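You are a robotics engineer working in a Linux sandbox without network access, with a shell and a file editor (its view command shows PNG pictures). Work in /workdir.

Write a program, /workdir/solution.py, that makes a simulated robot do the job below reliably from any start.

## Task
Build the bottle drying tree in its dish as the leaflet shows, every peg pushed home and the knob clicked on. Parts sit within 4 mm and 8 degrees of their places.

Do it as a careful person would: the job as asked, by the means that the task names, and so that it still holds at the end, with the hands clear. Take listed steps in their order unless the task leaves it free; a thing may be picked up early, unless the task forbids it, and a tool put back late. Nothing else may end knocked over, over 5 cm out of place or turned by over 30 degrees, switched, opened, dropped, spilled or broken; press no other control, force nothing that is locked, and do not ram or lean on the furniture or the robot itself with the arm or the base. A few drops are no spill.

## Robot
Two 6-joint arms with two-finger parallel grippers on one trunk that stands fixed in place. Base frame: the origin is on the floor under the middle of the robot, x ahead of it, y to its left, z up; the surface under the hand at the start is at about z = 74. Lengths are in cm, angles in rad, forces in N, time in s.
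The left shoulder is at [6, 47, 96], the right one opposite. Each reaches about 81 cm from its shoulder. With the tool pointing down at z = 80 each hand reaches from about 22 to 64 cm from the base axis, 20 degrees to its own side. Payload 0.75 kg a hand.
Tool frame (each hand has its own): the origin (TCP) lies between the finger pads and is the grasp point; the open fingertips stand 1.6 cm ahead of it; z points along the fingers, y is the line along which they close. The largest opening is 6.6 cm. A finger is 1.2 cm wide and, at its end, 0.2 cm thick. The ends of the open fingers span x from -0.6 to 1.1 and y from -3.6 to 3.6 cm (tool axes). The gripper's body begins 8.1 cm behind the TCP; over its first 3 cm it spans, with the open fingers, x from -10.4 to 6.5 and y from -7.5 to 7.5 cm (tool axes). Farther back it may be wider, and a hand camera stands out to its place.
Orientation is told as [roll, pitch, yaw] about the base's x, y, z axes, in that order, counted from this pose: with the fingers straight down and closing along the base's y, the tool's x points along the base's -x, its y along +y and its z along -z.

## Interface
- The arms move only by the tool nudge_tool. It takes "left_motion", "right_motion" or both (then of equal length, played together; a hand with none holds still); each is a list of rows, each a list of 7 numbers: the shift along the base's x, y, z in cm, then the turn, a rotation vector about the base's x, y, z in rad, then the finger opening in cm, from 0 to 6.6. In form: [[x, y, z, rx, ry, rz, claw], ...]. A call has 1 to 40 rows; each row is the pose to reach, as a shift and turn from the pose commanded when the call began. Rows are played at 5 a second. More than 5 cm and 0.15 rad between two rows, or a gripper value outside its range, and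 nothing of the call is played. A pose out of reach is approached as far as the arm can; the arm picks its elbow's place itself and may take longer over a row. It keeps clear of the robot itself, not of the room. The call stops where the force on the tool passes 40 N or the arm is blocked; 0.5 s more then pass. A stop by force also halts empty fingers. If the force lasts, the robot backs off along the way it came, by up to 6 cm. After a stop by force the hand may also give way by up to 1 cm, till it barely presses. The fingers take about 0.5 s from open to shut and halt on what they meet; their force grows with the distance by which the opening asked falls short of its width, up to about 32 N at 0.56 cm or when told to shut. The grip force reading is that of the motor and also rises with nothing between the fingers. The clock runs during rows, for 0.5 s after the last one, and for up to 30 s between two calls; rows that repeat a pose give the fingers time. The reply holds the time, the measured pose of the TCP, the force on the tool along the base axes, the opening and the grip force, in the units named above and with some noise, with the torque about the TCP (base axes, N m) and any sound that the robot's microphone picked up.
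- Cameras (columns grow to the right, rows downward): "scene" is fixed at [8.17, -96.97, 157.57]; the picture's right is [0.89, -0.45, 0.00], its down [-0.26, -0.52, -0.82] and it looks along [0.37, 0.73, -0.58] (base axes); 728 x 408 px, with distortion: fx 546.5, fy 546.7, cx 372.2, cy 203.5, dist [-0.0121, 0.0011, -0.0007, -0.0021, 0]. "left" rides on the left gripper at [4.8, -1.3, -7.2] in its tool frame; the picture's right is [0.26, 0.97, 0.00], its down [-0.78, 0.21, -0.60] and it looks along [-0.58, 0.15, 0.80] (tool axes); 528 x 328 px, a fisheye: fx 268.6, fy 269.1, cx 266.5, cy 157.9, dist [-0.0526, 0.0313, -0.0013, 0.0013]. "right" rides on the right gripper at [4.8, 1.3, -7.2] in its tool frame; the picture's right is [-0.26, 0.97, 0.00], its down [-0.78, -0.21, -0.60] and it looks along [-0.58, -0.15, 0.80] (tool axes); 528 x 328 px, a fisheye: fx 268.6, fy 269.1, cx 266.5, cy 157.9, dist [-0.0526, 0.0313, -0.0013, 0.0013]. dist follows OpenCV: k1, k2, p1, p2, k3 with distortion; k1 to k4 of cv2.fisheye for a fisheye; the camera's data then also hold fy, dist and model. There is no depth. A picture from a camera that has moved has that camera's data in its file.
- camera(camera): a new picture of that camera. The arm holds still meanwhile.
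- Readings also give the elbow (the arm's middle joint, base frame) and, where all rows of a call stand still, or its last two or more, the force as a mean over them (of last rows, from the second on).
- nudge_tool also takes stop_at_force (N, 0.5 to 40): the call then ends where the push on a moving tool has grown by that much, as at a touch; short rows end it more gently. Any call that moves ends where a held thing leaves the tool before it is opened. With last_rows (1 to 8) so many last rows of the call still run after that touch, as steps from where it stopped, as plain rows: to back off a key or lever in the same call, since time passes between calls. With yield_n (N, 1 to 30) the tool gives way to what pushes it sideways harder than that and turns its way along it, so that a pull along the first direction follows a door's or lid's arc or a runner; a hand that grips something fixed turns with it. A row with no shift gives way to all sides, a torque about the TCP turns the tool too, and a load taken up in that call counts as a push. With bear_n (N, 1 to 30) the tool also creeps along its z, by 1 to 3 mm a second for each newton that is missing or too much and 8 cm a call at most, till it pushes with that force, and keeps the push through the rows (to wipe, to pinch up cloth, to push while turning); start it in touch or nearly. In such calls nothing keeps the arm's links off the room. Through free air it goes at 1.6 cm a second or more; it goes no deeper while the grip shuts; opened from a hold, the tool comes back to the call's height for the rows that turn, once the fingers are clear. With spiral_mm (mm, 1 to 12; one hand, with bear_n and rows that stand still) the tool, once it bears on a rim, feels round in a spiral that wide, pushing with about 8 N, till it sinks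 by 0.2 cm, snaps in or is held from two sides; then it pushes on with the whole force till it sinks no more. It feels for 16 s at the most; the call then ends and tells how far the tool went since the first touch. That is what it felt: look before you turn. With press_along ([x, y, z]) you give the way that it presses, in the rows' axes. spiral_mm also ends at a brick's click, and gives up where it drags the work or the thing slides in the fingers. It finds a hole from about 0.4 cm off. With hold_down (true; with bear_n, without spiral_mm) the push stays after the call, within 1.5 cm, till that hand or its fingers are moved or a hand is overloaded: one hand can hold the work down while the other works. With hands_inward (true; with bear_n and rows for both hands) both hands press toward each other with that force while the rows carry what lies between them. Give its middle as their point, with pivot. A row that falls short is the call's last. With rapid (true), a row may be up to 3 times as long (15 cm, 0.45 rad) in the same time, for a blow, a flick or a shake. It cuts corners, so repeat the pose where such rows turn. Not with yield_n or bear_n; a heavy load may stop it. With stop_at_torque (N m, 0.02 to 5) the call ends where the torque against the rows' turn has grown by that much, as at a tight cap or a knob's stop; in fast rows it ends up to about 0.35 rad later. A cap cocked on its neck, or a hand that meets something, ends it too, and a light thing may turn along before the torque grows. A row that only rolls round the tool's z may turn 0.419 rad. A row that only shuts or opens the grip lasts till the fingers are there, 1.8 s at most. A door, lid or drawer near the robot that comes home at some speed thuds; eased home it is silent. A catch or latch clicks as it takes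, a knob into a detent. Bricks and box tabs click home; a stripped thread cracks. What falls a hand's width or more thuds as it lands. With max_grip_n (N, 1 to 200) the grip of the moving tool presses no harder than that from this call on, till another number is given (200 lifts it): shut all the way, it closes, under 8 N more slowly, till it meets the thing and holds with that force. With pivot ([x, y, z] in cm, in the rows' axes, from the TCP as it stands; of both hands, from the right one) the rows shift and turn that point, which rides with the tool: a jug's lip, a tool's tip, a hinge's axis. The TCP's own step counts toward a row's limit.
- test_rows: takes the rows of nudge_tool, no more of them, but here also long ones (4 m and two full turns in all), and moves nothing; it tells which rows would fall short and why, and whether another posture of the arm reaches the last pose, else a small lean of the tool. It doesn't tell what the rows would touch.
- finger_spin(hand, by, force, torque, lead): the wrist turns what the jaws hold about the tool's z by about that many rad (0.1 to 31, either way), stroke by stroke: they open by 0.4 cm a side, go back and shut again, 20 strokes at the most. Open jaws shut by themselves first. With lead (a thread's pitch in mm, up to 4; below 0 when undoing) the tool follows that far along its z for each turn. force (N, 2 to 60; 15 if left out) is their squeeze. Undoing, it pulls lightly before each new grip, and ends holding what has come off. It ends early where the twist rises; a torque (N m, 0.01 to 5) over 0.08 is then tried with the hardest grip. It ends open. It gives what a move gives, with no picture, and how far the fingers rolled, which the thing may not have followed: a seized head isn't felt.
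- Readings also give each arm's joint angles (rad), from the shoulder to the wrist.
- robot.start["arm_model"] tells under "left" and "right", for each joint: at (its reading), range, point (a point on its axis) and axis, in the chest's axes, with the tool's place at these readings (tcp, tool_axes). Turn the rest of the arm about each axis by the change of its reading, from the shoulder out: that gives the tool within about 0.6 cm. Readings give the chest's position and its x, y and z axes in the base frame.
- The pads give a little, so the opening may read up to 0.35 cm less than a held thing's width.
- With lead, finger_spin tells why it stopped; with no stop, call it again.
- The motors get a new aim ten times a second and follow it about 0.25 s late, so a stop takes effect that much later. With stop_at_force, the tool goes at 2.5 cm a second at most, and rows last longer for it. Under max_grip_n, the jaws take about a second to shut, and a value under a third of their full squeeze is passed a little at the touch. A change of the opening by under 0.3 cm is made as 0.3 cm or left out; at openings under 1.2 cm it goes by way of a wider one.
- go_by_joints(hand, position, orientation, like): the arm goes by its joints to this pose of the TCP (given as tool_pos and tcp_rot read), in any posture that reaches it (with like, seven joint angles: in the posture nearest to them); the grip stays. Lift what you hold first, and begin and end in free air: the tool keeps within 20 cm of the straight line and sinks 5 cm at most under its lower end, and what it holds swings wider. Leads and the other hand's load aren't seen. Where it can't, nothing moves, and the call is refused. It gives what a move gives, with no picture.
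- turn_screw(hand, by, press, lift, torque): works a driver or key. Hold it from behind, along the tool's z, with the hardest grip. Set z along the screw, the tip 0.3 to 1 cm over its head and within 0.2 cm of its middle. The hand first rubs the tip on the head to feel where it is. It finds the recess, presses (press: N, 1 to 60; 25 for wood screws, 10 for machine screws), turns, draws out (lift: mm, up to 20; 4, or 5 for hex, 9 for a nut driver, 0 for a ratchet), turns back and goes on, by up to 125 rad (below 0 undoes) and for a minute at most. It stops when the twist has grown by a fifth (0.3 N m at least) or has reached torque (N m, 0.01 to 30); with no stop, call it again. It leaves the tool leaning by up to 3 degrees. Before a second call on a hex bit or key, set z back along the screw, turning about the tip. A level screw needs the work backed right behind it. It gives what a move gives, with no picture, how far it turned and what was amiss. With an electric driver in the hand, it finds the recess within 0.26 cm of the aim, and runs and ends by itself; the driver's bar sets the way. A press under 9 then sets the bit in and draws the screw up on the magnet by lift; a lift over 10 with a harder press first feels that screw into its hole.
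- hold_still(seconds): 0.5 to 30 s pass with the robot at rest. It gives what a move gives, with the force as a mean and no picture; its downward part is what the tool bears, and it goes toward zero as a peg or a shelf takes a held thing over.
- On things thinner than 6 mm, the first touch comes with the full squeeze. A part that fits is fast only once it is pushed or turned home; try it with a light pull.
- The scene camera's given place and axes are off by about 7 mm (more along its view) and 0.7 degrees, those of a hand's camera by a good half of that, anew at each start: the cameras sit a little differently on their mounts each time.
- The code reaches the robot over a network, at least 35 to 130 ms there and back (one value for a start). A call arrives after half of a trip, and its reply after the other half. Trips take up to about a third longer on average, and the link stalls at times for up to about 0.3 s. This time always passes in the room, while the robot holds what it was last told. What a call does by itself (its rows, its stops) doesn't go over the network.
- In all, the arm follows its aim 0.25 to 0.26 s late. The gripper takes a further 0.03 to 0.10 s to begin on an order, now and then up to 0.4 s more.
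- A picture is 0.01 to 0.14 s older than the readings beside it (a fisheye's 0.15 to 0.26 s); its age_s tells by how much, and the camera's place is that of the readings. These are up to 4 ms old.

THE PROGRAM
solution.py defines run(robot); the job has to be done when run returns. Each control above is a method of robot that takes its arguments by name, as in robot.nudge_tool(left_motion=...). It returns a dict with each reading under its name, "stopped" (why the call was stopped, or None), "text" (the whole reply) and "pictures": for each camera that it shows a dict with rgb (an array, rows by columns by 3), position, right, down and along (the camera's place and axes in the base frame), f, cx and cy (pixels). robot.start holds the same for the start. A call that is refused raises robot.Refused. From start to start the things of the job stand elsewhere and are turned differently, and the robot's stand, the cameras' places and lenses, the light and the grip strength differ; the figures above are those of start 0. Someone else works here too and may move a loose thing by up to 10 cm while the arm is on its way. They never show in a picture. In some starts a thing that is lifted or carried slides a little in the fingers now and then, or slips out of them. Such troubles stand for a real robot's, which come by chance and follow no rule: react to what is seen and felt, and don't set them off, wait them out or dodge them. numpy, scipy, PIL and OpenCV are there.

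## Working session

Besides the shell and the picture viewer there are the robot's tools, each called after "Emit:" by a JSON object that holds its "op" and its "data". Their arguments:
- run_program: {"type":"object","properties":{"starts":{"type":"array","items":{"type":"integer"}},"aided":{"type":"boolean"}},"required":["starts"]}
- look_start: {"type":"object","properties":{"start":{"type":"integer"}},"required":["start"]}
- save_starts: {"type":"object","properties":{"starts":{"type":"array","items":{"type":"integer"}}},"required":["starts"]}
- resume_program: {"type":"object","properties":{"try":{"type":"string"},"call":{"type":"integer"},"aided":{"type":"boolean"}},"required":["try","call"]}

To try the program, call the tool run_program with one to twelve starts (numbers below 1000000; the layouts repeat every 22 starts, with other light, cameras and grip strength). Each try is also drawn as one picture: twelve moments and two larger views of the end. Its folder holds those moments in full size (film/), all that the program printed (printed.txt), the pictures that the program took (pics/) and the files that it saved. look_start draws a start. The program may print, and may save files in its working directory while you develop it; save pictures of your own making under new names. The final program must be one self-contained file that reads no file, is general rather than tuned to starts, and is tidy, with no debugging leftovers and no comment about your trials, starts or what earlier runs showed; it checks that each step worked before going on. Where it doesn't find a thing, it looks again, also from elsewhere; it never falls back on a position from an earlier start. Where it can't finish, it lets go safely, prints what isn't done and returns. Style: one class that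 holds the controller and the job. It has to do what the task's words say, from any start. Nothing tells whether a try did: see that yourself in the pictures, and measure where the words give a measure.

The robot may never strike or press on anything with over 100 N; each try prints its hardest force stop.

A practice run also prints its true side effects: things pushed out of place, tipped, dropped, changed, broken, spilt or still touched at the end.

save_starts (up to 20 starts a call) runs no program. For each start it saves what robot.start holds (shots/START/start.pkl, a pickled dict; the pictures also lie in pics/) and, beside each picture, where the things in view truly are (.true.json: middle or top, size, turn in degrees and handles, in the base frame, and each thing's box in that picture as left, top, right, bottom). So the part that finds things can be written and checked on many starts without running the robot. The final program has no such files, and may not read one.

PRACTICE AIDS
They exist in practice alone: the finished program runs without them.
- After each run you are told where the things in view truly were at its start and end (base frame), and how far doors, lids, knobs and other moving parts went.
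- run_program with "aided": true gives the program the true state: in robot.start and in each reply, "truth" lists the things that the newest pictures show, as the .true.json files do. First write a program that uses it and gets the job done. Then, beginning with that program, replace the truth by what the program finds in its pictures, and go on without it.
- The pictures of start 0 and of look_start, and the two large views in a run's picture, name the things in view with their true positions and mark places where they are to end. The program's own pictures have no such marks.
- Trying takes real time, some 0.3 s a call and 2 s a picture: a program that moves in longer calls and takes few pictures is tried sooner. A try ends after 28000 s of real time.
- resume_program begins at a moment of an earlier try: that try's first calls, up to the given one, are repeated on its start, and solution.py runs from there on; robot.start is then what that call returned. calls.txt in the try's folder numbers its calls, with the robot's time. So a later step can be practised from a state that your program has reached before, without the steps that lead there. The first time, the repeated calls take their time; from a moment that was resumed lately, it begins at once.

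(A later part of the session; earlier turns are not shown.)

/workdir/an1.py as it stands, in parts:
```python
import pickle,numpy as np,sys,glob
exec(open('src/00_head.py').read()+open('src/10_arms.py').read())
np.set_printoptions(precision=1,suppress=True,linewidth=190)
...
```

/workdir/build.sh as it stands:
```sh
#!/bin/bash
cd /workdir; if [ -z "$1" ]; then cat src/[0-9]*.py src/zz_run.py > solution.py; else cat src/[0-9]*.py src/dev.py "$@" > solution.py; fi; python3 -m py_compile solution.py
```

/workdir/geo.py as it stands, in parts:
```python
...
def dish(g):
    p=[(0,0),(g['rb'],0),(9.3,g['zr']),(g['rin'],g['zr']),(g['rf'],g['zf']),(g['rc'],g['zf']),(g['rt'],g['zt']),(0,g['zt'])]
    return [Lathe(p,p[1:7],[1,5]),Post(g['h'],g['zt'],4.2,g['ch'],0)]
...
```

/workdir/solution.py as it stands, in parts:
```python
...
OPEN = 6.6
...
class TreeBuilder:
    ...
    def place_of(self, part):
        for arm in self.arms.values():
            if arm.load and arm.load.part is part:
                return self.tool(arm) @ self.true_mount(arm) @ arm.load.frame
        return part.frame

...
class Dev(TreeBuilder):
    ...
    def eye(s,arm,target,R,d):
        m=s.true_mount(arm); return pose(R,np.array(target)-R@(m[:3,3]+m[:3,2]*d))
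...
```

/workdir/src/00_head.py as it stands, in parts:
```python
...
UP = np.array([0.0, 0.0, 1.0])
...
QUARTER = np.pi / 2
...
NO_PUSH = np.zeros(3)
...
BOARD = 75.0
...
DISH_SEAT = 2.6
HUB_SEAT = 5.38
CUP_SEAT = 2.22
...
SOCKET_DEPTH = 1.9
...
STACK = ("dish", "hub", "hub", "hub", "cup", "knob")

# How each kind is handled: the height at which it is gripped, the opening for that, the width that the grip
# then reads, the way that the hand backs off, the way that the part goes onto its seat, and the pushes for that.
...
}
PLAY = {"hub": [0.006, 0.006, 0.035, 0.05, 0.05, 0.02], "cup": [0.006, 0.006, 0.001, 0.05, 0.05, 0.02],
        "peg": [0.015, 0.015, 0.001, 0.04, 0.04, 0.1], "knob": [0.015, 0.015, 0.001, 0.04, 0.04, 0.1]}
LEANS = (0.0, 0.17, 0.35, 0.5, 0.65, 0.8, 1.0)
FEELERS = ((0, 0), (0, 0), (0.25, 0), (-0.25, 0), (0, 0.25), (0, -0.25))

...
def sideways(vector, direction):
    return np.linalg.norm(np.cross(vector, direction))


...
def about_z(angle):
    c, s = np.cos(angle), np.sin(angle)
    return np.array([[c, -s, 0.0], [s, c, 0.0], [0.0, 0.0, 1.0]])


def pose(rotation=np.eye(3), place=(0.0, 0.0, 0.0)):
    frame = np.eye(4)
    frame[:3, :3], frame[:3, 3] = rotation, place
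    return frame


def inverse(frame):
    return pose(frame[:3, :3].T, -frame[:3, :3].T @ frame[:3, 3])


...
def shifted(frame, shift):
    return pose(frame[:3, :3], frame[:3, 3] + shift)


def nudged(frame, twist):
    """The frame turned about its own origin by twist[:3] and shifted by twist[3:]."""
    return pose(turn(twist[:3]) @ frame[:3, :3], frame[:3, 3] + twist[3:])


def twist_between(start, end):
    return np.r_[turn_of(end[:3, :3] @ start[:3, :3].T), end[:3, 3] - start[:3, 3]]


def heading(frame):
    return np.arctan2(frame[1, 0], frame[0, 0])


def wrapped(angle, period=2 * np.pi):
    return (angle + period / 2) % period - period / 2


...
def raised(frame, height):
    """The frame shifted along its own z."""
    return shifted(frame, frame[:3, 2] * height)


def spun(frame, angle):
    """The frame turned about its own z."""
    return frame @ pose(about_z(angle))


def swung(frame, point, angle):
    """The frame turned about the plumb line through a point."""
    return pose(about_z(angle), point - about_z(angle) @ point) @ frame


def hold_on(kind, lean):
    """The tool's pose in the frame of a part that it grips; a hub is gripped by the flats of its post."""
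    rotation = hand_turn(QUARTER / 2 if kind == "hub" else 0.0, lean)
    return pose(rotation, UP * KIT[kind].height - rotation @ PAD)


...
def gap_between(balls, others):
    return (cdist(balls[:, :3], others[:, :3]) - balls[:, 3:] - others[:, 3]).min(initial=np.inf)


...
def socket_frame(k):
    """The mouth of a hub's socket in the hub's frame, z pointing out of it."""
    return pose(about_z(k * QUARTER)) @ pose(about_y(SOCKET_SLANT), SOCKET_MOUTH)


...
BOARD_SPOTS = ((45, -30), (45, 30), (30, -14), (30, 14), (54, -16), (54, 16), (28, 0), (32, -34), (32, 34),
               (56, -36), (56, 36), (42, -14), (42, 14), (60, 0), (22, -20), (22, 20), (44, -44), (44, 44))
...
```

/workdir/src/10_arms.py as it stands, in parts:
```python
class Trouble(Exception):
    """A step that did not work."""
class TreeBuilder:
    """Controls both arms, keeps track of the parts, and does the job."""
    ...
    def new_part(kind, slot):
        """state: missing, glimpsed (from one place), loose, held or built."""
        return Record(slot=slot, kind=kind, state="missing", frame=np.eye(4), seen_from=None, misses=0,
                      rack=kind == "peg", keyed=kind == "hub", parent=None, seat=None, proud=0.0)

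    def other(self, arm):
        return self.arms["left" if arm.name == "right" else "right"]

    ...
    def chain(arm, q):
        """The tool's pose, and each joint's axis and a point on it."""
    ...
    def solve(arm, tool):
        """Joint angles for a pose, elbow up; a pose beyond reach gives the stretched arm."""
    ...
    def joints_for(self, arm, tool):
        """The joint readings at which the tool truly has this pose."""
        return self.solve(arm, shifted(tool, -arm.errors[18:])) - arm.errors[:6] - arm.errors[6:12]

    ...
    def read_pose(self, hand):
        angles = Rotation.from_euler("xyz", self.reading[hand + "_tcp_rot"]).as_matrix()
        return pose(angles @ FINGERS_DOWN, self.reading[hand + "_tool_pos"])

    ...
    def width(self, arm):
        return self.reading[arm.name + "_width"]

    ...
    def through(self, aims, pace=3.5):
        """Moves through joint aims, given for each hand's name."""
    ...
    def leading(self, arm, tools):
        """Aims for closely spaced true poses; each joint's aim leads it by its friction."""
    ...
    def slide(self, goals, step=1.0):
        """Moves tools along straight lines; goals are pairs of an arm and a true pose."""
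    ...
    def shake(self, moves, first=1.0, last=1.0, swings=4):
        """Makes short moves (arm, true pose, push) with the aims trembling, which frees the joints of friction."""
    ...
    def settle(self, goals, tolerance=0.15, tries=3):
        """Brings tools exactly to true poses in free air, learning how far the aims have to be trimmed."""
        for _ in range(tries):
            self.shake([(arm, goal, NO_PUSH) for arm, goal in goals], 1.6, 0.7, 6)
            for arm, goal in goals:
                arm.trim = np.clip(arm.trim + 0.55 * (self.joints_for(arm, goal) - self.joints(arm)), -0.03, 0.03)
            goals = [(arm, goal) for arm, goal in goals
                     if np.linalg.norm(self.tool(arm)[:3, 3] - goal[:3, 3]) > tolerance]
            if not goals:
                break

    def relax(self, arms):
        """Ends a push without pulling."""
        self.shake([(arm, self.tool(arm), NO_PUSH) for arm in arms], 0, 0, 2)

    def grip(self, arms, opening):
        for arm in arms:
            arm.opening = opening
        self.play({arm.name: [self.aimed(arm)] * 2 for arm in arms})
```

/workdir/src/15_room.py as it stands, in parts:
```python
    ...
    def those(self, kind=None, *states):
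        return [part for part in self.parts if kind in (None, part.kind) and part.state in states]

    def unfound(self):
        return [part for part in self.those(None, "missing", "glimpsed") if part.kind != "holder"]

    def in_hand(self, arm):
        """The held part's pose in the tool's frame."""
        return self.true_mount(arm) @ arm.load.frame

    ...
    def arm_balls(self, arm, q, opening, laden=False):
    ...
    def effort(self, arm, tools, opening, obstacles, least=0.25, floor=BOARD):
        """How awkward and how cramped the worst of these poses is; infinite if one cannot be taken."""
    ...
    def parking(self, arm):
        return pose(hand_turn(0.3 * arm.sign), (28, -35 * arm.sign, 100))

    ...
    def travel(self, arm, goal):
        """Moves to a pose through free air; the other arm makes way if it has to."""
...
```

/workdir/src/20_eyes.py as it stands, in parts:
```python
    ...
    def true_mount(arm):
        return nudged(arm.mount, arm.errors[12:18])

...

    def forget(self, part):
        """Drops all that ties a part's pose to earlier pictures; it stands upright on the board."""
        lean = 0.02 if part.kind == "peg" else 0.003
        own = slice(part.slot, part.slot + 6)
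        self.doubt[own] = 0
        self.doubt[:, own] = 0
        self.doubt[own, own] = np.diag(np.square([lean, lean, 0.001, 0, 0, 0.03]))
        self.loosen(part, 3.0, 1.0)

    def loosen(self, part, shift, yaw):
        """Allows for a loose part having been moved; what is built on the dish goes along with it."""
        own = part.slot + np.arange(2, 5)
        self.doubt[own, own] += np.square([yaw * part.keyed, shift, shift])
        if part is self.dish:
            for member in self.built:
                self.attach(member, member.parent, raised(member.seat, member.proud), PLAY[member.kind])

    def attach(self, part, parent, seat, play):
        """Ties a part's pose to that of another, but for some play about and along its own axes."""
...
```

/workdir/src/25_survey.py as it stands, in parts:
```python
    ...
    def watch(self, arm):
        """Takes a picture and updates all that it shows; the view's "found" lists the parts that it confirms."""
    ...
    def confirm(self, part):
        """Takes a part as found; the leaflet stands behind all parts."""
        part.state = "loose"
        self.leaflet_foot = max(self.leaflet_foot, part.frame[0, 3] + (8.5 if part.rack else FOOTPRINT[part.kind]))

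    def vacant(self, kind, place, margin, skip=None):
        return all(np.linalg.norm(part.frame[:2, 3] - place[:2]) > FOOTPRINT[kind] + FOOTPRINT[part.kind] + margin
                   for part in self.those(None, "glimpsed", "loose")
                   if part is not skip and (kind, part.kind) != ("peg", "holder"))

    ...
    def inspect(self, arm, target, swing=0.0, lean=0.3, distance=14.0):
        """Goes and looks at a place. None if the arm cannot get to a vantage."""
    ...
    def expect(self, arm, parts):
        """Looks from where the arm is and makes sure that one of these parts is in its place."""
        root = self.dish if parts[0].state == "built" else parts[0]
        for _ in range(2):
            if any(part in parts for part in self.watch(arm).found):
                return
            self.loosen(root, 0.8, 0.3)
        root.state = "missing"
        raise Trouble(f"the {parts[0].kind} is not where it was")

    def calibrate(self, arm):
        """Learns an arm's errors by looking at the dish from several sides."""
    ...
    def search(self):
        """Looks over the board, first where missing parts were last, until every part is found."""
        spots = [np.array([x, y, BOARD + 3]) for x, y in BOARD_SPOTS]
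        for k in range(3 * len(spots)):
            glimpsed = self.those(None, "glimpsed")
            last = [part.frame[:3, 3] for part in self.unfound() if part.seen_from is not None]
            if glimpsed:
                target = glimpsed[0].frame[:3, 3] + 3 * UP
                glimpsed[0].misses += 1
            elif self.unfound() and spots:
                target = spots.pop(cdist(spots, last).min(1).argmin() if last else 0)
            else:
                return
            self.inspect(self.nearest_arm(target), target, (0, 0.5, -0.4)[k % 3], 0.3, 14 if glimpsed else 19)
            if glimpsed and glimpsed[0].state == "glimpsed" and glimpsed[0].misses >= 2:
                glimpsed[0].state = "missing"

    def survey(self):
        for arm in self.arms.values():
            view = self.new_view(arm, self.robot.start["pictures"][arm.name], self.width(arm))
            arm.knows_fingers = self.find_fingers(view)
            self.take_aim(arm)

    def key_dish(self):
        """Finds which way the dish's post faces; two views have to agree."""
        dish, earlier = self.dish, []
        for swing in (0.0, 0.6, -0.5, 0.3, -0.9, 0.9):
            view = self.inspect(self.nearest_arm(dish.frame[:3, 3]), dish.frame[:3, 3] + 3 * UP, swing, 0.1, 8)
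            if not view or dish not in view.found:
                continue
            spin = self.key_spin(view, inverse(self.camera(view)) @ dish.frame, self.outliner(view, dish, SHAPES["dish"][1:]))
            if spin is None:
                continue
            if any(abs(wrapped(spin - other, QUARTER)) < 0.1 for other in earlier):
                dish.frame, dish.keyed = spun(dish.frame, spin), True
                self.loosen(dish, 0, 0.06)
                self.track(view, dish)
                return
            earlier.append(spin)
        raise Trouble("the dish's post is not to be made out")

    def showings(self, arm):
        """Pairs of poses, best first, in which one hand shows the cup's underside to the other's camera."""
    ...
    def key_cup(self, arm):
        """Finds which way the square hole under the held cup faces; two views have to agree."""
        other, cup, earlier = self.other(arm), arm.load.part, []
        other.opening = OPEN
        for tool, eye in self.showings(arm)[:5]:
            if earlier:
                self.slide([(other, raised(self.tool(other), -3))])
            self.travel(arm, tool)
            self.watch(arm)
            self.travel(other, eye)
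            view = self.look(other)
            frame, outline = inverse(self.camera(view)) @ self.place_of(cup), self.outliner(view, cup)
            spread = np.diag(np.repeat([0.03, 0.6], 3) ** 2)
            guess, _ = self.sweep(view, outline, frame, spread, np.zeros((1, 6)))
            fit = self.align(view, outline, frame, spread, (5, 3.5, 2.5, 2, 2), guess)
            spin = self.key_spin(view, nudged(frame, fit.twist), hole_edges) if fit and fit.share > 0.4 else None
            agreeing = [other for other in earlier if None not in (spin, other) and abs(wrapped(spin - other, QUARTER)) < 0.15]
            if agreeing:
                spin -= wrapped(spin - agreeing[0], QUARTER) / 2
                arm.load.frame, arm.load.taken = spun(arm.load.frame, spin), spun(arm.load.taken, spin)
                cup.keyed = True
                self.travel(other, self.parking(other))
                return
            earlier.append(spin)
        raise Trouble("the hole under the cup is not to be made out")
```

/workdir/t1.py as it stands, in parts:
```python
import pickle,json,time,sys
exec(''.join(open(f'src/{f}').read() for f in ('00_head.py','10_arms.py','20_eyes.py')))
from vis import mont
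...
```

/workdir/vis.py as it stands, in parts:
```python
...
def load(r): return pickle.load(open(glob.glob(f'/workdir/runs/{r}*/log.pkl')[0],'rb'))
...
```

```bash
cd /workdir && cat > src/30_hands.py <<'EOF'

    # ---------------------------------------------------------------- handling
    # A task is a record of an arm, a part and the hold on it, and of the part's parent and its seat on that.

    def lose(self, arm):
        """Notes that the held part is gone; unless it sits on the tree, it is somewhere under the hand."""
        part, arm.load = arm.load.part, None
        part.state = "built" if part in self.built else "missing"
        if part.state == "missing":
            part.frame, part.sought = pose(place=[*self.tool(arm)[:2, 3], BOARD]), False

    def withdraw(self):
        """Brings the hands back into free air, the way they came."""
        arms = [arm for arm in self.arms.values() if arm.way_out is not None]
        for arm in arms:
            if not arm.load and arm.opening == 0:
                self.grip([arm], KIT["peg"].opening)
        goals = [(arm, arm.way_out) for arm in arms]
        for arm in arms:
            arm.way_out = None
        if goals:
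            self.slide(goals)

    def take(self, tasks):
        """Grips each task's part, going by what the hand's camera sees on the way."""
        kit, arms = KIT[tasks[0].part.kind], [task.arm for task in tasks]

        def grasps(back):
            return [(task.arm, raised(task.part.frame @ task.hold, -back)) for task in tasks]

        for k, task in enumerate(tasks):
            task.arm.opening = kit.opening
            self.travel(*grasps(kit.retreat)[k])
            task.arm.way_out = self.tool(task.arm)
            self.expect(task.arm, [task.part])
        astray = [(arm, goal) for arm, goal in grasps(kit.retreat)
                  if sideways(goal[:3, 3] - self.tool(arm)[:3, 3], goal[:3, 2]) > 0.5]
        self.settle(astray, tries=1)
        for arm, goal in grasps(kit.retreat):
            arm.way_out = goal
        self.slide(grasps(2.4))
        self.settle(grasps(2.2), tries=1)
        for task in tasks:
            self.expect(task.arm, [task.part])
        self.settle(grasps(1.8), tries=2)
        self.shake([(arm, goal, NO_PUSH) for arm, goal in grasps(0)], swings=6)
        self.grip(arms, 0)
        for task in tasks:
            if abs(self.width(task.arm) - kit.width) < 0.35:
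                self.note_load(task)
            else:
                self.grip([task.arm], kit.opening)
        if not all(arm.load for arm in arms):
            raise Trouble(f"the fingers did not get the {tasks[0].part.kind}")

    def note_load(self, task):
        """Notes where a gripped part lies in the hand; the pads have centred it between them."""
        arm, part, meant = task.arm, task.part, inverse(task.hold)
        miss = twist_between(meant, inverse(self.tool(arm)) @ part.frame)
        frame = inverse(self.true_mount(arm)) @ nudged(meant, miss * [0, 1, 0, 1, 0, 1])
        if part.state == "loose":
            arm.way_out = shifted(self.tool(arm), 3 * UP)
        if part.rack:
            holder = self.those("holder", "missing")[0]
            self.attach(holder, part, np.eye(4), np.zeros(6))
            holder.state = "loose"
        arm.load = Record(part=part, frame=frame, taken=frame)
        part.state, part.rack = "held", False

    def let_go(self, arms, state):
        for arm in arms:
            arm.way_out = raised(self.tool(arm), -KIT[arm.load.part.kind].retreat)
            opening, arm.load.part.state, arm.load = KIT[arm.load.part.kind].opening, state, None
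        self.grip(arms, opening)
        self.withdraw()

    def put_down(self, arm, frame):
        """Stands the held part on the board, or a peg in the holder there."""
        part = arm.load.part

        def goal(height):
            return raised(frame, height) @ inverse(self.in_hand(arm))

        self.travel(arm, goal(5))
        self.watch(arm)
        if not self.vacant(part.kind, frame[:3, 3], 0):
            raise Trouble("the place is taken")
        arm.way_out = goal(5)
        self.slide([(arm, goal(2.5))])
        self.settle([(arm, goal(2.2))])
        for height in (1.2, 0.5, -0.1):
            self.shake([(arm, goal(height), NO_PUSH)])
        if self.place_of(part)[2, 3] > BOARD + 0.7:
            raise Trouble(f"the {part.kind} does not go down")
        for holder in self.those("holder", "loose"):
            if np.linalg.norm(holder.frame[:3, 3] - frame[:3, 3]) < 1:
                holder.state, part.rack = "missing", True
        part.frame, part.keyed = frame, part.kind == "hub"
        self.forget(part, 0.3, 0.05)
        self.let_go([arm], "loose")

    def off_seat(self, task):
        """Where a task's part is, in the axes of its seat."""
        return (inverse(task.parent.frame @ task.seat) @ self.place_of(task.part))[:3, 3]

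    def over_seat(self, task, height):
        """The tool's pose that has the held part at a height over its seat, as far aside as the task is feeling."""
        return task.parent.frame @ task.seat @ pose(place=[*task.aside, height]) @ inverse(self.in_hand(task.arm))

    def sight(self, task):
        self.expect(task.arm, [task.parent] if task.part.kind == "peg" else self.built[::-1] + [self.dish])

    def line_up(self, tasks):
        """Holds parts just over their seats, looking at both until that changes little."""
        way = KIT[tasks[0].part.kind].way

        def goals(gap):
            return [(task.arm, self.over_seat(task, way + gap)) for task in tasks]

        for task in tasks:
            if task.arm.way_out is None:
                self.travel(task.arm, self.over_seat(task, way + 4))
                task.arm.way_out = self.over_seat(task, way + 4)
                self.sight(task)
        self.slide(goals(1.1))
        for _ in range(3):
            before = goals(0.8)
            self.settle(before, tries=1)
            for task in tasks:
                self.sight(task)
            if all(np.linalg.norm(old[:3, 3] - new[:3, 3]) < 0.3 for (_, old), (_, new) in zip(before, goals(0.8))):
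                break
        self.settle(goals(0.7))

    def is_in(self, task):
        x, y, height = self.off_seat(task)
        return height < KIT[task.part.kind].way - 0.3 and np.hypot(x, y) < 0.8

    def press(self, tasks, trial):
        """Pushes parts onto their seats ever harder; from the trial force on they have to be in. True if all are home."""
        kit, self.heard = KIT[tasks[0].part.kind], ""
        pushes = list(kit.pushes)
        for _ in range(30):
            before = np.array([self.off_seat(task)[2] for task in tasks])
            self.shake([(task.arm, self.over_seat(task, max(height - 0.45, -0.7)),
                         -pushes[0] * (task.parent.frame @ task.seat)[:3, 2]) for task, height in zip(tasks, before)])
            places = np.array([self.off_seat(task) for task in tasks])
            if np.hypot(places[:, 0], places[:, 1]).max() > 0.9 or pushes[0] >= trial and not all(map(self.is_in, tasks)):
                return False
            if (before - places[:, 2]).max() < 0.25:
                pushes.pop(0)
            if places[:, 2].max() < kit.enough or "click" in self.heard or not pushes:
                self.loosen(self.dish, 0.1, 0.02)
                for task in tasks:
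                    self.watch(task.arm)
                home = max(self.off_seat(task)[2] for task in tasks) < HOME
                if home or not pushes:
                    return home
        return False

    def assemble(self, tasks):
        """Puts parts on their seats at the same time; one that sits there already is gripped and pushed again."""
        way, arms = KIT[tasks[0].part.kind].way, [task.arm for task in tasks]
        outside = [task for task in tasks if task.part.state == "held"]
        sitting = [task for task in tasks if task not in outside]
        for task in tasks:
            task.part.parent, task.part.seat = task.parent, task.seat
        self.loosen(self.dish, 0.1, 0.02)
        try:
            for attempt, aside in enumerate(FEELERS):
                for task in outside:
                    task.aside = aside
                if outside:
                    self.line_up(outside)
                if sitting and not attempt:
                    self.take(sitting)
                if outside:
                    self.shake([(task.arm, self.over_seat(task, way - 0.2), NO_PUSH) for task in outside])
                home = self.press(tasks, 12 + 2 * attempt)
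                self.relax(arms)
                outside = [task for task in tasks if not self.is_in(task)]
                if home or not outside:
                    return
                self.slide([(task.arm, shifted(self.tool(task.arm), (task.parent.frame @ task.seat)[:3, 2]))
                            for task in outside], 0.5)
                self.loosen(self.dish, 0.1, 0.02)
            raise Trouble(f"a {tasks[0].part.kind} does not go onto its seat")
        finally:
            self.leave([task for task in tasks if task.arm.load and self.is_in(task)])

    def leave(self, tasks):
        """Lets go of parts on their seats and checks how they sit."""
        if not tasks:
            return
        self.relax([task.arm for task in tasks])
        for task in tasks:
            task.part.proud = max(self.off_seat(task)[2], 0)
            self.built += [task.part] * (task.part not in self.built)
        self.loosen(self.dish, 0.2, 0.03)
        self.let_go([task.arm for task in tasks], "built")
        for task in tasks:
            self.check_seat(task.arm, task.part)

    def check_seat(self, arm, part):
        """Measures by how much a built part stands proud of its seat; it is missing if it doesn't show there."""
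        for swing in (None, 0.0, 0.7, -0.7):
            self.attach(part, part.parent, raised(part.seat, part.proud), np.add(PLAY[part.kind], [0.02, 0.02, 0, 0, 0, 0.4]))
            view = self.watch(arm) if swing is None else self.inspect(arm, part.frame[:3, 3] + 2 * UP, swing, 0.6, 10)
            if view and part in view.found:
                proud = (inverse(part.parent.frame @ part.seat) @ part.frame)[2, 3]
                part.proud = proud * (proud > HOME)
                return
            self.loosen(self.dish, 0.5, 0.1)
        self.built.remove(part)
        part.state, part.sought = "missing", False
        raise Trouble(f"the {part.kind} did not stay on its seat")

    def turn_tree(self, hub, angle):
        """Turns the tree by its top post, as far towards the angle as one stroke goes."""
        task, angle = self.plan_stroke(hub, angle)
        arm, middle = task.arm, self.dish.frame[:3, 3]
        self.take([task])
        start, before = shifted(self.tool(arm), 0.2 * UP), heading(self.place_of(hub))
        tiers = len(self.those("hub", "built")) + 1
        swings = [0.0] + [angle + np.sign(angle) * KEY_PLAY * (tiers - k) * (-1) ** k for k in range(tiers + 1)]
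        angles = np.concatenate([np.linspace(a, b, int(abs(b - a) / 0.05) + 3) for a, b in zip(swings, swings[1:])])
        try:
            self.through({arm.name: self.leading(arm, [swung(start, middle, a) for a in angles])})
            self.shake([(arm, swung(shifted(start, -0.1 * UP), middle, angle), NO_PUSH)])
        finally:
            done = angle + wrapped(heading(self.place_of(hub)) - before - angle) if arm.load else 0.0
            self.turned += done
            self.dish.frame = swung(self.dish.frame, middle, done)
            self.loosen(self.dish, 0.5, 0.1)
            if arm.load:
                self.let_go([arm], "built")
        self.expect(arm, [hub])
EOF
cat > src/35_plans.py <<'EOF'

    # ---------------------------------------------------------------- planning

    def holds(self, arm, parts):
        """For each lean the handiest way to grip one of these parts, as a task without a seat."""
        if arm.load:
            return [Record(arm=arm, part=part, hold=inverse(self.in_hand(arm)), cost=0.0)
                    for part in parts if part is arm.load.part]
        best = {}
        for part in parts:
            kit, obstacles = KIT[part.kind], self.obstacles([part])
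            count = {"loose": 4 if part.kind == "hub" else 16, "built": 1}.get(part.state, 0)
            for lean, k in product(kit.leans, range(count)):
                hold = pose(about_z(2 * np.pi * k / count)) @ hold_on(part.kind, lean)
                tool, cost = part.frame @ hold, 0.6 * lean
                if part.state == "loose":
                    cost += self.effort(arm, [tool, raised(tool, -kit.retreat), shifted(tool, 3 * UP)], kit.opening, obstacles)
                if cost < (best[lean].cost if lean in best else np.inf):
                    best[lean] = Record(arm=arm, part=part, hold=hold, cost=cost)
        return list(best.values())

    def placings(self, holds, parent, seat, spin=0.0):
        """The tasks, best first, that bring a part in one of these holds to a seat on the tree turned by spin."""
        tasks = []
        for task in holds:
            part, kit = task.part, KIT[task.part.kind]
            obstacles = self.obstacles([part] + [parent] * (part.kind == "knob"), spin)
            count = 4 if part.keyed else 16
            angles, costs = 2 * np.pi * np.arange(count) / count, np.zeros(count)
            if part.kind == "peg":
                angles, costs = np.pi + PEG_SPINS - np.arctan2(-task.hold[0, 1], task.hold[1, 1]), 0.3 * abs(PEG_SPINS)
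            targets = [swung(parent.frame, self.dish.frame[:3, 3], spin) @ spun(seat, angle) for angle in angles]
            costs += [self.effort(task.arm, [target @ task.hold, raised(target @ task.hold, -kit.retreat),
                                             raised(target, kit.way + 4) @ task.hold], kit.opening, obstacles)
                      for target in targets]
            if part.kind == "cup" and not part.keyed:
                costs += min(costs.reshape(4, 4).min(0).max(), 6)
            tasks += [Record(**{**vars(task), "cost": task.cost + cost}, parent=parent, seat=spun(seat, angle),
                             tool=target @ task.hold, aside=(0, 0))
                      for angle, target, cost in zip(angles, targets, costs) if cost < np.inf]
        return sorted(tasks, key=lambda task: task.cost)

    def plan_part(self, part, parent):
        """The best task that puts a part on the top of the tree, or None."""
        height = {"dish": DISH_SEAT, "hub": HUB_SEAT, "cup": CUP_SEAT}[parent.kind]
        seat = pose(about_z(QUARTER / 2 * (parent.kind == "hub")), height * UP)
        holds = [task for arm in self.arms.values() for task in self.holds(arm, [part])]
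        return next(iter(self.placings(holds, parent, seat)), None)

    def plan_pair(self, hub):
        """The tasks for the next two opposite pegs of a hub, and by how much the tree has to turn for them."""
        pegs = {round(np.arctan2(peg.seat[1, 3], peg.seat[0, 3]) / QUARTER) % 4: peg
                for peg in self.built if peg.parent is hub and peg.kind == "peg"}
        undone = [k for k in range(4) if not all(j in pegs and not pegs[j].proud for j in (k, (k + 2) % 4))]
        begun = [k for k in undone if k in pegs or (k + 2) % 4 in pegs]
        spare = {arm.name: self.holds(arm, self.those("peg", "loose", "held")) for arm in self.arms.values()}
        choices = []
        for k in begun or undone:
            facing = heading(hub.frame) + k * QUARTER
            choices += [(0.0, 0.0, k)] * bool(np.sin(facing) > 0.6)
            choices += [(1 + 0.2 * abs(spin) + 0.3 * abs(self.turned + spin), spin, k)
                        for spin in wrapped(PAIR_HEADINGS - facing) if 0.1 < abs(spin) < 2.2]
        best = (np.inf, None, 0.0)
        for cost, spin, k in sorted(choices):
            if cost >= best[0]:
                break
            sides = [self.placings(self.holds(arm, [pegs[j]]) if j in pegs else spare[arm.name], hub,
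                                   raised(socket_frame(j), -SOCKET_DEPTH), spin)[:8]
                     for arm, j in zip(self.arms.values(), (k, (k + 2) % 4))]
            for task in sides[0] + sides[1]:
                task.balls = self.arm_balls(task.arm, self.joints_for(task.arm, task.tool), KIT["peg"].opening)
            for pair in product(*sides):
                gap = gap_between(pair[0].balls, pair[1].balls)
                total = cost + pair[0].cost + pair[1].cost + max(3 - gap, 0)
                if gap > 1.2 and total < best[0] and pair[0].part is not pair[1].part:
                    best = (total, list(pair), spin)
        return best[1:]

    def plan_stroke(self, hub, angle):
        """The task with which an arm grips the top post to turn the tree, and the part of the angle that it manages."""
        kit, middle = KIT["hub"], self.dish.frame[:3, 3]
        angles = np.linspace(0, angle + 0.15 * np.sign(angle), int(abs(angle) / 0.2) + 3)
        obstacles, best = [self.obstacles([hub], spin) for spin in angles], (np.inf, None, 0.0)
        for arm, lean, k in product(self.arms.values(), kit.leans, range(4)):
            hold, costs = pose(about_z(k * QUARTER)) @ hold_on("hub", lean), []
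            for spin, balls in () if arm.load else zip(angles, obstacles):
                tool = swung(hub.frame, middle, spin) @ hold
                costs.append(self.effort(arm, [tool, raised(tool, -kit.retreat)], kit.opening, balls))
                if costs[-1] == np.inf:
                    break
                share = (abs(spin) - 0.15) / abs(angle)
                cost = max(costs) + lean + (3 * (2 - share) if share < 0.999 else 0)
                if share > 0.2 and cost < best[0]:
                    best = (cost, Record(arm=arm, part=hub, hold=hold), share * angle)
        if best[1] is None:
            raise Trouble("the tree cannot be turned")
        return best[1:]

    def plan_stand(self, task, suits):
        """A free place, nearest first, on which a part in this hold can be stood and which suits, or None."""
        arm, part, kit = task.arm, task.part, KIT[task.part.kind]
        obstacles, middle = self.obstacles([part]), self.dish.frame[:3, 3]
        if part.kind == "peg":
            places = [holder.frame[:3, 3] for holder in self.those("holder", "loose")]
        else:
            places = [np.array([x, middle[1] + y, BOARD]) for y in range(-22, 23, 4)
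                      for x in np.arange(max(self.leaflet_foot - 29, 24), self.leaflet_foot - 6, 4)]
        for place in sorted(places, key=lambda place: np.linalg.norm(place - self.parking(arm)[:3, 3] * [1.3, 0.3, 1])):
            if not self.vacant(part.kind, place, 2.5, part):
                continue
            frames = [pose(about_z(k * QUARTER / 4), place) for k in range(16)]
            costs = [self.effort(arm, [frame @ task.hold, raised(frame @ task.hold, -kit.retreat),
                                       raised(frame, 5) @ task.hold], kit.opening, obstacles) for frame in frames]
            if min(costs) < 3 and suits(frames[np.argmin(costs)]):
                return frames[np.argmin(costs)]
        return None
EOF
cat > src/40_job.py <<'EOF'

    # ---------------------------------------------------------------- the job

    def set_aside(self, arm):
        """Frees a hand."""
        frame = self.plan_stand(self.holds(arm, [arm.load.part])[0], lambda frame: True)
        if frame is None:
            raise Trouble(f"there is no place for the {arm.load.part.kind}")
        self.put_down(arm, frame)

    def relay(self, part, parent):
        """Moves a part that cannot be brought to the tree in one hold to a place from which it can."""
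        def suits(frame):
            before, part.frame = part.frame, frame
            task, part.frame = self.plan_part(part, parent), before
            return task is not None

        holds = [task for arm in self.arms.values() for task in self.holds(arm, [part])]
        for task in sorted(holds, key=lambda task: task.cost)[:4]:
            frame = self.plan_stand(task, suits)
            if frame is not None:
                self.take([task])
                self.withdraw()
                self.put_down(task.arm, frame)
                return True
        return False

    def need(self, kind):
        """Raises the trouble that there is no part of a kind to go on with, and has missing ones sought again."""
        missing = self.those(kind, "missing", "glimpsed")
        for part in missing:
            part.sought = False
        raise Trouble(f"a {kind} is not to be found" if missing else f"no {kind} can be brought to its seat")

    def add_part(self, parts, kind, parent):
        """One move towards having one of these parts on the top of the tree; the most awkward hub goes first."""
        parts = [part for part in parts if part.state == "held"] or parts
        tasks = [task for task in (self.plan_part(part, parent) for part in parts) if task]
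        if not tasks:
            laden = [arm for arm in self.arms.values() if arm.load]
            if laden:
                self.set_aside(laden[0])
            elif not any(self.relay(part, parent) for part in parts if part.state == "loose"):
                self.need(kind)
            return
        task = max(tasks, key=lambda task: task.cost)
        if task.part.state == "loose":
            self.take([task])
        elif kind == "cup" and not task.part.keyed:
            self.key_cup(task.arm)
        else:
            self.assemble([task])

    def add_pegs(self, hub):
        """One move towards the next two pegs. They go in together, so that their pushes do not tip the tree."""
        tasks, spin = self.plan_pair(hub)
        laden = [arm for arm in self.arms.values() if arm.load]
        if tasks is None and not laden:
            self.need("peg")
        elif tasks is None or spin and len(laden) == 2:
            self.set_aside(laden[0])
        elif spin:
            self.turn_tree(hub, spin)
        elif any(task.part.state == "loose" for task in tasks):
            self.take([task for task in tasks if task.part.state == "loose"])
        else:
            self.assemble(tasks)

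    def undone(self):
        """What the leaflet still asks for."""
        home = [part.kind for part in self.built if not part.proud]
        return {kind: KIT[kind].count - home.count(kind) for kind in ("hub", "peg", "cup", "knob")
                if home.count(kind) < KIT[kind].count}

    def step(self):
        """Does the next thing that the state of the job calls for."""
        self.withdraw()
        for arm in self.arms.values():
            if not arm.calibrated:
                self.calibrate(arm)
        if self.dish.state != "loose" or not all(part.sought for part in self.unfound()):
            self.search()
        stack = [self.dish] + [part for part in self.built if part.kind != "peg"]
        top = stack[-1]
        pegs = [part for part in self.built if part.kind == "peg" and part.parent is top and not part.proud]
        if self.dish.state != "loose":
            self.need("dish")
        elif not self.dish.keyed:
            self.key_dish()
        elif top.proud:
            self.add_part([top], top.kind, top.parent)
        elif top.kind == "hub" and len(pegs) < 4:
            self.add_pegs(top)
        elif STACK[len(stack)] == "cup" and abs(self.turned) > 0.35:
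            self.turn_tree(top, -self.turned)
        else:
            self.add_part(self.those(STACK[len(stack)], "loose", "held"), STACK[len(stack)], top)

    def attempt(self, action, *arguments):
        try:
            action(*arguments)
        except (Trouble, self.robot.Refused) as trouble:
            print("Setback:", trouble)

    def clear_hands(self):
        self.attempt(self.withdraw)
        for arm in self.arms.values():
            for _ in range(3):
                if arm.load:
                    self.attempt(self.set_aside, arm)
                    self.attempt(self.withdraw)
            self.attempt(self.travel, arm, self.parking(arm))

    def build(self):
        """Works until the tree is finished, or until many moves in a row have brought it no further."""
        least, idle = np.inf, 0
        while self.undone() and idle < 16:
            self.attempt(self.step)
            left = sum(self.undone().values())
            least, idle = min(least, left), (idle + 1) * (left >= least)
        self.clear_hands()
        left = ", ".join(f"{count} x {kind}" for kind, count in self.undone().items())
        print(f"Not in place: {left}." if left else "The drying tree is built.")
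EOF
cat > src/zz_run.py <<'EOF'


def run(robot):
    builder = TreeBuilder(robot)
    builder.wake()
    builder.build()
EOF
cat > /tmp/ed3.py <<'EOF'
def sub(f, a, b):
    s=open('/workdir/src/'+f).read()
    assert s.count(a) == 1, (f, s.count(a), a)
    open('/workdir/src/'+f,'w').write(s.replace(a, b))
EOF
cp /tmp/ed3.py ed.py
python3 - <<'EOF'
from ed import sub
s=open('src/00_head.py').read()
a=s.index('# How each kind'); b=s.index('PLAY = {')
s=s[:a]+'''# How each kind is handled: the height at which it is gripped, with which leans of the hand and which opening, the
# width that the grip then reads, and how far the hand backs off; the way that the part goes onto its seat, the
# pushes for that, and the height over its seat at which the hand has pushed far enough.
LEANS = (0.0, 0.17, 0.35, 0.5, 0.65, 0.8, 1.0)
KIT = {
    "dish": Record(count=1),
    "peg": Record(count=12, height=4.1, leans=LEANS[:4], opening=3.2, width=1.05, retreat=7.0,
                  way=2.0, pushes=range(3, 31, 3), enough=-0.3),
    "hub": Record(count=3, height=6.65, leans=LEANS, opening=2.9, width=1.49, retreat=4.5,
                  way=1.6, pushes=(0, 2, 4), enough=0.15),
    "cup": Record(count=1, height=4.1, leans=LEANS, opening=2.6, width=0.85, retreat=4.5,
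                  way=1.6, pushes=(0, 2, 4), enough=0.15),
    "knob": Record(count=1, height=2.3, leans=LEANS, opening=4.4, width=2.87, retreat=5.0,
                   way=2.6, pushes=range(1, 30, 4), enough=-0.3),
    "holder": Record(count=12),
}
HOME = 0.25
KEY_PLAY = 0.05
PAIR_HEADINGS = np.radians(np.arange(60, 121, 10))
PEG_SPINS = np.linspace(-1.2, 1.2, 7)
'''+s[b:].replace('LEANS = (0.0, 0.17, 0.35, 0.5, 0.65, 0.8, 1.0)\n','')
open('src/00_head.py','w').write(s)
sub('10_arms.py','seen_from=None, misses=0,','seen_from=None, misses=0, sought=False,')
sub('10_arms.py','''        for _ in range(tries):
            self.shake([(arm, goal, NO_PUSH) for arm, goal in goals], 1.6''','''        for _ in range(tries):
            if not goals:
                break
            self.shake([(arm, goal, NO_PUSH) for arm, goal in goals], 1.6''')
sub('10_arms.py','''> tolerance]
            if not goals:
                break
''','''> tolerance]
''')
sub('20_eyes.py','def forget(self, part):','def forget(self, part, shift=3.0, yaw=1.0):')
sub('20_eyes.py','self.loosen(part, 3.0, 1.0)','self.loosen(part, shift, yaw)')
sub('25_survey.py','def survey(self):\n','def wake(self):\n        """Learns what the first pictures tell of the hands, and takes over the arms."""\n')
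sub('25_survey.py','''        spots = [np.array([x, y, BOARD + 3]) for x, y in BOARD_SPOTS]
''','''        spots = [np.array([x, y, BOARD + 3]) for x, y in BOARD_SPOTS]
        for part in self.unfound():
            part.sought = True
''')
sub('25_survey.py','''        part.state = "loose"
''','''        part.state, part.sought = "loose", False
''')
sub('25_survey.py','''            if earlier:
                self.slide([(other, raised(self.tool(other), -3))])
''','')
sub('25_survey.py','''agreeing = [other for other in earlier if None not in (spin, other) and abs(wrapped(spin - other, QUARTER)) < 0.15]
            if agreeing:''','''if spin is None:
                continue
            agreeing = [angle for angle in earlier if abs(wrapped(spin - angle, QUARTER)) < 0.15]
            if agreeing:''')
sub('25_survey.py','''        root = self.dish if parts[0].state == "built" else parts[0]''','''        root = self.dish if parts[0] in self.built else parts[0]''')
EOF
./build.sh && wc -l solution.py
cat > layouts.py <<'EOF'
import json,glob,numpy as np,pickle
def layout(n):
    T={}
    for f in glob.glob(f'/workdir/shots/{n}/pics/*.true.json'):
        for t in json.load(open(f))['things']: T[(t['name'].split()[-1],*np.round(t['centre'][:2]))]=t
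    return [(k[0],t['centre'][0],t['centre'][1],t['yaw']) for k,t in T.items()]
if __name__=='__main__':
    for n in range(20):
        L=layout(n); P=np.array([l[1:3] for l in L if l[0]=='peg'])
        print(n,len(P),P.min(0),P.max(0),[(l[0][0],*l[1:]) for l in L if l[0]!='peg'])
EOF
python3 layouts.py
```

```text
1689 solution.py
0 12 [ 40.9 -39.1] [58.3 30. ] [('d', 49.5, -4.3, -78.0), ('h', 56.3, 17.0, 88.0), ('h', 56.5, -22.1, -90.0), ('h', 43.6, 14.1, -105.0)]
1 12 [ 40.4 -24.7] [58.9 44.6] [('d', 52.2, 9.9, -91.0), ('h', 55.6, 26.6, -174.0), ('h', 56.3, -7.7, -91.0), ('h', 36.4, 15.2, -70.0)]
2 12 [ 45.8 -29.8] [63.5 39.3] [('d', 57.1, 4.7, -91.0), ('h', 59.9, 24.5, 95.0), ('h', 40.1, -14.1, -17.0), ('h', 41.4, 22.5, 115.0)]
3 12 [ 40.  -32.2] [57.4 36.9] [('d', 51.2, 2.3, -90.0), ('h', 53.6, 18.1, 163.0), ('h', 55.8, -15.1, -90.0), ('h', 34.2, 6.4, 126.0)]
4 12 [ 26.  -25.5] [43.  43.5] [('d', 37.0, 9.0, -90.0), ('h', 41.5, 26.5, -90.0), ('h', 41.5, -8.5, -90.0), ('h', 23.3, 24.7, 3.0)]
5 12 [ 36.2 -34.2] [53.3 34.9] [('d', 47.3, 0.3, -90.0), ('h', 51.2, 22.4, -1.0), ('h', 51.8, -17.1, -90.0), ('h', 31.5, 17.1, -41.0)]
6 12 [ 31.6 -46.9] [48.7 22.1] [('d', 42.7, -12.4, -90.0), ('h', 42.2, 8.7, -17.0), ('h', 38.6, -32.7, -82.0), ('h', 26.1, -3.9, 36.0)]
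7 12 [ 40.2 -31.1] [57.7 38. ] [('d', 54.2, 5.4, 9.0), ('h', 54.5, 25.1, -171.0), ('h', 46.7, -14.5, -42.0), ('h', 34.9, 21.2, -28.0)]
8 11 [ 35.6 -43.4] [54.  25.9] [('d', 47.3, -8.7, -89.0), ('h', 51.4, 8.9, -89.0), ('h', 30.8, -24.4, -102.0), ('h', 31.1, 10.1, 48.0), ('c', 32.7, -13.0, -119.0)]
9 12 [ 40.2 -44. ] [57.7 25.1] [('d', 54.6, -10.1, 180.0), ('h', 56.1, 8.0, -90.0), ('h', 51.5, -28.6, 30.0), ('h', 39.1, 11.1, 64.0)]
10 12 [ 36.6 -38.1] [54.2 31.1] [('d', 47.9, -3.5, -89.0), ('h', 51.6, 17.2, -84.0), ('h', 31.2, -5.1, -65.0), ('h', 31.0, 8.0, 169.0)]
11 12 [ 46.  -35.5] [63.  33.5] [('d', 57.0, -1.0, -90.0), ('h', 61.3, 17.8, 47.0), ('h', 61.5, -18.5, -90.0), ('h', 49.9, 19.7, 79.0)]
12 12 [ 30.7 -33.6] [48.3 35.5] [('d', 42.0, 1.0, -89.0), ('h', 45.9, 20.3, 11.0), ('h', 25.4, -16.0, -43.0), ('h', 25.7, -4.4, 79.0)]
13 12 [ 26.  -35.5] [43.  33.5] [('d', 37.0, -1.0, -90.0), ('h', 39.6, 15.2, -114.0), ('h', 41.5, -18.5, -90.0), ('h', 23.4, 18.9, 15.0)]
14 12 [ 30.4 -38.6] [47.9 30.5] [('d', 41.6, -4.1, -90.0), ('h', 46.3, 13.4, -90.0), ('h', 46.0, -21.6, -90.0), ('h', 35.6, 15.0, -170.0)]
15 12 [ 46.1 -34.7] [63.5 34.4] [('d', 50.6, -1.0, -97.0), ('h', 61.6, 15.8, -93.0), ('h', 61.9, -17.6, -90.0), ('h', 45.8, 16.2, -89.0)]
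16 12 [ 40.7 -45.7] [58.2 23.5] [('d', 51.9, -11.1, -90.0), ('h', 56.3, 6.4, -90.0), ('h', 56.7, -32.4, 106.0), ('h', 46.5, 4.7, 11.0)]
17 12 [ 36.  -45.5] [53.  23.5] [('d', 47.0, -11.0, -90.0), ('h', 44.5, 9.8, 36.0), ('h', 51.5, -28.5, -90.0), ('h', 30.6, 3.3, 48.0)]
18 12 [ 40.4 -44.7] [58.4 24.6] [('d', 51.9, -10.1, -91.0), ('h', 51.0, 7.7, 83.0), ('h', 56.1, -27.7, -91.0), ('h', 37.9, 10.1, 45.0)]
19 12 [ 46.  -30.5] [63.  38.5] [('d', 47.3, 2.6, 10.0), ('h', 60.5, 22.0, 141.0), ('h', 61.4, -15.9, -76.0), ('h', 44.6, 19.7, 161.0)]
```

```bash
cd /workdir && wc -l src/*
cat > dry.py <<'EOF'
import pickle,sys,time,glob,traceback
exec(''.join(open(f).read() for f in sorted(glob.glob('/workdir/src/[0-9]*.py'))))
from layouts import layout
np.set_printoptions(precision=1,suppress=True,linewidth=170)
class Ref(Exception): pass
class Dry(TreeBuilder):
    def __init__(s,n,seed,verbose):
        super().__init__(Record(start=pickle.load(open(f'/workdir/shots/{n}/start.pkl','rb')),Refused=Ref))
        s.q={h:s.solve(a,s.read_pose(h)) for h,a in s.arms.items()}; s.log=[]; s.v=verbose; s.rows=0; s.pics=0; s.mingap=9
        rng=np.random.default_rng(seed); L=layout(n); P=np.array([l[1:3] for l in L if l[0]=='peg']); c=(P.min(0)+P.max(0))/2+[2.5,0]
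        L=[l for l in L if l[0] in('dish','hub')]+[('peg',c[0]+dx,c[1]+dy,0) for dx in(-11,-2.5,6) for dy in(-34.5,-28.5,28.5,34.5)]
        def put(k,x,y,yaw):
            p=s.those(k,'missing')[0]; p.frame=pose(about_z(np.radians(yaw)),[x,y,75]); p.keyed=k in('hub','dish'); s.confirm(p)
        for l in L: put(*l)
        for k in('cup','knob'):
            while 1:
                x,y=max(c[0]+rng.uniform(-17,-10),20.4),c[1]+rng.uniform(-23,23)
                if s.vacant(k,np.array([x,y]),2.5): put(k,x,y,0); break
        if seed>=100:
            for _ in range(2):
                p=rng.choice([p for p in s.parts if p.kind in('hub','cup','knob')])
                for _ in range(50):
                    a=rng.uniform(0,6.3); t=p.frame[:3,3]+rng.uniform(5,10)*np.array([np.cos(a),np.sin(a),0])
                    if s.vacant(p.kind,t,1.5,p) and max(20.4,c[0]-19)<t[0]<c[0]+10: p.frame=pose(about_z(rng.uniform(0,6)),t); break
        for a in s.arms.values(): a.calibrated=True
    def aim_for(s,arm,q,push=None): return q
    def joints(s,a): return s.q[a.name]
    def width(s,a): return a.opening if a.opening else KIT[s.kind].width if not a.load else KIT[a.load.part.kind].width
    def play(s,paths):
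        s.rows+=max(map(len,paths.values()))+3
        for h,p in paths.items(): s.q[h]=p[-1]; s.arms[h].aim=s.chain(s.arms[h],p[-1])[0]
        return True
    def watch(s,a): s.pics+=1; return Record(found=s.those(None,'loose','held','built'))
    def say(s,x): s.log.append(x); s.v and print(x)
    def d(s,t): return '%s%s/%.1f c%.1f'%(t.arm.name[0].upper(),t.part.kind[0],np.arccos(min(1,-t.hold[2,2])),getattr(t,'cost',0))
    def take(s,T):
        s.kind=T[0].part.kind
        if T[0].part.state=='loose' and s.kind!='peg': s.say('take '+s.d(T[0]))
        super().take(T)
    def assemble(s,T):
        if T[0].part.kind=='peg': s.say('['+' '.join(map(s.d,T))+']')
        super().assemble(T)
    def turn_tree(s,h,a): t=s.turned; super().turn_tree(h,a); s.say('T%.0f/%.0f'%(np.degrees(s.turned-t),np.degrees(a)))
    def put_down(s,a,f): s.say('PUTDOWN %s'%f[:2,3]); super().put_down(a,f)
    def key_cup(s,a):
        S=s.showings(a); o=s.other(a); o.opening=OPEN
        for t,e in S[:2]: s.travel(a,t); s.travel(o,e)
        s.say('key %d'%len(S)); sp=np.random.uniform(0,1.6); a.load.frame=spun(a.load.frame,sp); a.load.part.keyed=True; s.travel(o,s.parking(o))
    def attempt(s,f,*a):
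        try: f(*a)
        except Trouble as e: s.say('!!'+str(e)+'@'+'/'.join(x.name for x in traceback.extract_tb(e.__traceback__)[1:-1]))
if __name__=='__main__':
    seed=int(sys.argv[1])
    for n in map(int,sys.argv[2:]):
        t=time.time(); b=Dry(n,seed+n,0); print(n,[(p.kind[0],*np.round(p.frame[:2,3]).astype(int).tolist()) for p in b.parts if p.kind in('dish','hub','cup','knob')],end=' ')
        b.build(); print('  ',' '.join(b.log),'| rows',b.rows,'pics',b.pics,'%.0fs'%(time.time()-t),flush=True)
EOF
export OMP_NUM_THREADS=1; (timeout 550 python3 dry.py 0 0 2 4 > /tmp/a.txt 2>&1 &) ; timeout 550 python3 dry.py 0 13 11 1; sleep 5; cat /tmp/a.txt
```

```text
  315 src/00_head.py
  227 src/10_arms.py
  135 src/15_room.py
  347 src/20_eyes.py
  183 src/25_survey.py
  237 src/30_hands.py
  116 src/35_plans.py
  123 src/40_job.py
   64 src/dev.py
    6 src/zz_run.py
 1753 total
13 [('d', 37, -1), ('h', 40, 15), ('h', 42, -18), ('h', 23, 19), ('c', 26, -12), ('k', 24, -24)] The drying tree is built.
   take Lh/0.2 c0.1 [Lp/0.0 c0.1 Rp/0.0 c0.1] T-90/-90 [Lp/0.0 c0.1 Rp/0.0 c0.1] take Lh/0.4 c0.2 [Lp/0.3 c0.6 Rp/0.0 c0.3] [Lp/0.2 c0.5 Rp/0.2 c0.9] take Rh/0.4 c0.2 [Lp/0.0 c0.1 Rp/0.0 c0.1] T90/90 [Lp/0.0 c0.1 Rp/0.0 c0.1] take Rc/0.4 c0.2 key 214 take Rk/0.4 c0.4 | rows 3400 pics 108 7s
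11 [('d', 57, -1), ('h', 61, 18), ('h', 62, -18), ('h', 50, 20), ('c', 41, -1), ('k', 44, -23)] Not in place: 2 x hub, 10 x peg, 1 x cup, 1 x knob.
   take Lh/0.6 c1.6 [Lp/0.3 c0.8 Rp/0.3 c0.7] T25/80 !!the tree cannot be turned@step/add_pegs/turn_tree/turn_tree !!the tree cannot be turned@step/add_pegs/turn_tree/turn_tree !!the tree cannot be turned@step/add_pegs/turn_tree/turn_tree !!the tree cannot be turned@step/add_pegs/turn_tree/turn_tree !!the tree cannot be turned@step/add_pegs/turn_tree/turn_tree !!the tree cannot be turned@step/add_pegs/turn_tree/turn_tree !!the tree cannot be turned@step/add_pegs/turn_tree/turn_tree !!the tree cannot be turned@step/add_pegs/turn_tree/turn_tree !!the tree cannot be turned@step/add_pegs/turn_tree/turn_tree !!the tree cannot be turned@step/add_pegs/turn_tree/turn_tree !!the tree cannot be turned@step/add_pegs/turn_tree/turn_tree !!the tree cannot be turned@step/add_pegs/turn_tree/turn_tree !!the tree cannot be turned@step/add_pegs/turn_tree/turn_tree !!the tree cannot be turned@step/add_pegs/turn_tree/turn_tree !!the tree cannot be turned@step/add_pegs/turn_tree/turn_tree | rows 696 pics 21 13s
1 [('d', 52, 10), ('h', 56, 27), ('h', 56, -8), ('h', 36, 15), ('c', 39, 31), ('k', 37, 6)] The drying tree is built.
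   take Rh/0.8 c4.8 [Lp/0.0 c0.1 Rp/0.3 c1.1] T81/81 [Lp/0.0 c0.2 Rp/0.2 c0.9] take Lh/0.4 c0.2 T-45/-45 [Lp/0.0 c0.1 Rp/0.2 c0.5] T-90/-90 [Lp/0.0 c0.1 Rp/0.2 c0.5] take Lh/0.5 c0.3 T45/45 [Lp/0.0 c0.1 Rp/0.3 c0.3] T57/90 T33/33 [Lp/0.0 c0.1 Rp/0.3 c0.3] T-81/-81 take Lc/0.6 c0.4 key 223 take Lk/0.5 c0.5 | rows 4256 pics 123 9s
0 [('d', 50, -4), ('h', 56, 17), ('h', 56, -22), ('h', 44, 14), ('c', 40, -15), ('k', 35, -27)] The drying tree is built.
   take Lh/0.6 c1.3 [Lp/0.0 c0.2 Rp/0.0 c0.3] T34/88 T54/54 [Lp/0.0 c0.2 Rp/0.0 c0.2] take Lh/0.8 c0.6 T-45/-45 [Lp/0.0 c0.1 Rp/0.0 c0.1] T-57/-90 T-33/-33 [Lp/0.0 c0.1 Rp/0.0 c0.1] take Rh/0.5 c0.6 T45/45 [Lp/0.2 c0.1 Rp/0.0 c0.1] T25/80 T55/55 [Lp/0.2 c0.1 Rp/0.0 c0.1] T-35/-78 T-43/-43 take Rc/0.6 c0.4 key 223 take Rk/0.6 c0.6 | rows 4564 pics 132 10s
2 [('d', 57, 5), ('h', 60, 24), ('h', 40, -14), ('h', 41, 22), ('c', 42, -5), ('k', 44, 15)] Not in place: 2 x peg, 1 x cup, 1 x knob.
   take Lh/0.6 c1.6 [Lp/0.2 c0.7 Rp/0.3 c1.1] T-24/-79 T-13/-55 T-42/-42 [Lp/0.0 c0.3 Rp/0.5 c1.4] take Lh/0.8 c1.4 T45/45 [Lp/0.0 c0.1 Rp/0.5 c0.9] T21/60 T11/39 T29/29 [Lp/0.5 c0.7 Rp/0.2 c0.3] take Lh/0.8 c0.5 T-25/-25 [Lp/0.4 c0.3 Rp/0.5 c0.5] T21/70 T11/49 T10/38 !!the tree cannot be turned@step/add_pegs/turn_tree/turn_tree !!the tree cannot be turned@step/add_pegs/turn_tree/turn_tree !!the tree cannot be turned@step/add_pegs/turn_tree/turn_tree !!the tree cannot be turned@step/add_pegs/turn_tree/turn_tree !!the tree cannot be turned@step/add_pegs/turn_tree/turn_tree !!the tree cannot be turned@step/add_pegs/turn_tree/turn_tree !!the tree cannot be turned@step/add_pegs/turn_tree/turn_tree !!the tree cannot be turned@step/add_pegs/turn_tree/turn_tree !!the tree cannot be turned@step/add_pegs/turn_tree/turn_tree !!the tree cannot be turned@step/add_pegs/turn_tree/turn_tree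 !!the tree cannot be turned@step/add_pegs/turn_tree/turn_tree !!the tree cannot be turned@step/add_pegs/turn_tree/turn_tree !!the tree cannot be turned@step/add_pegs/turn_tree/turn_tree | rows 3615 pics 111 16s
```

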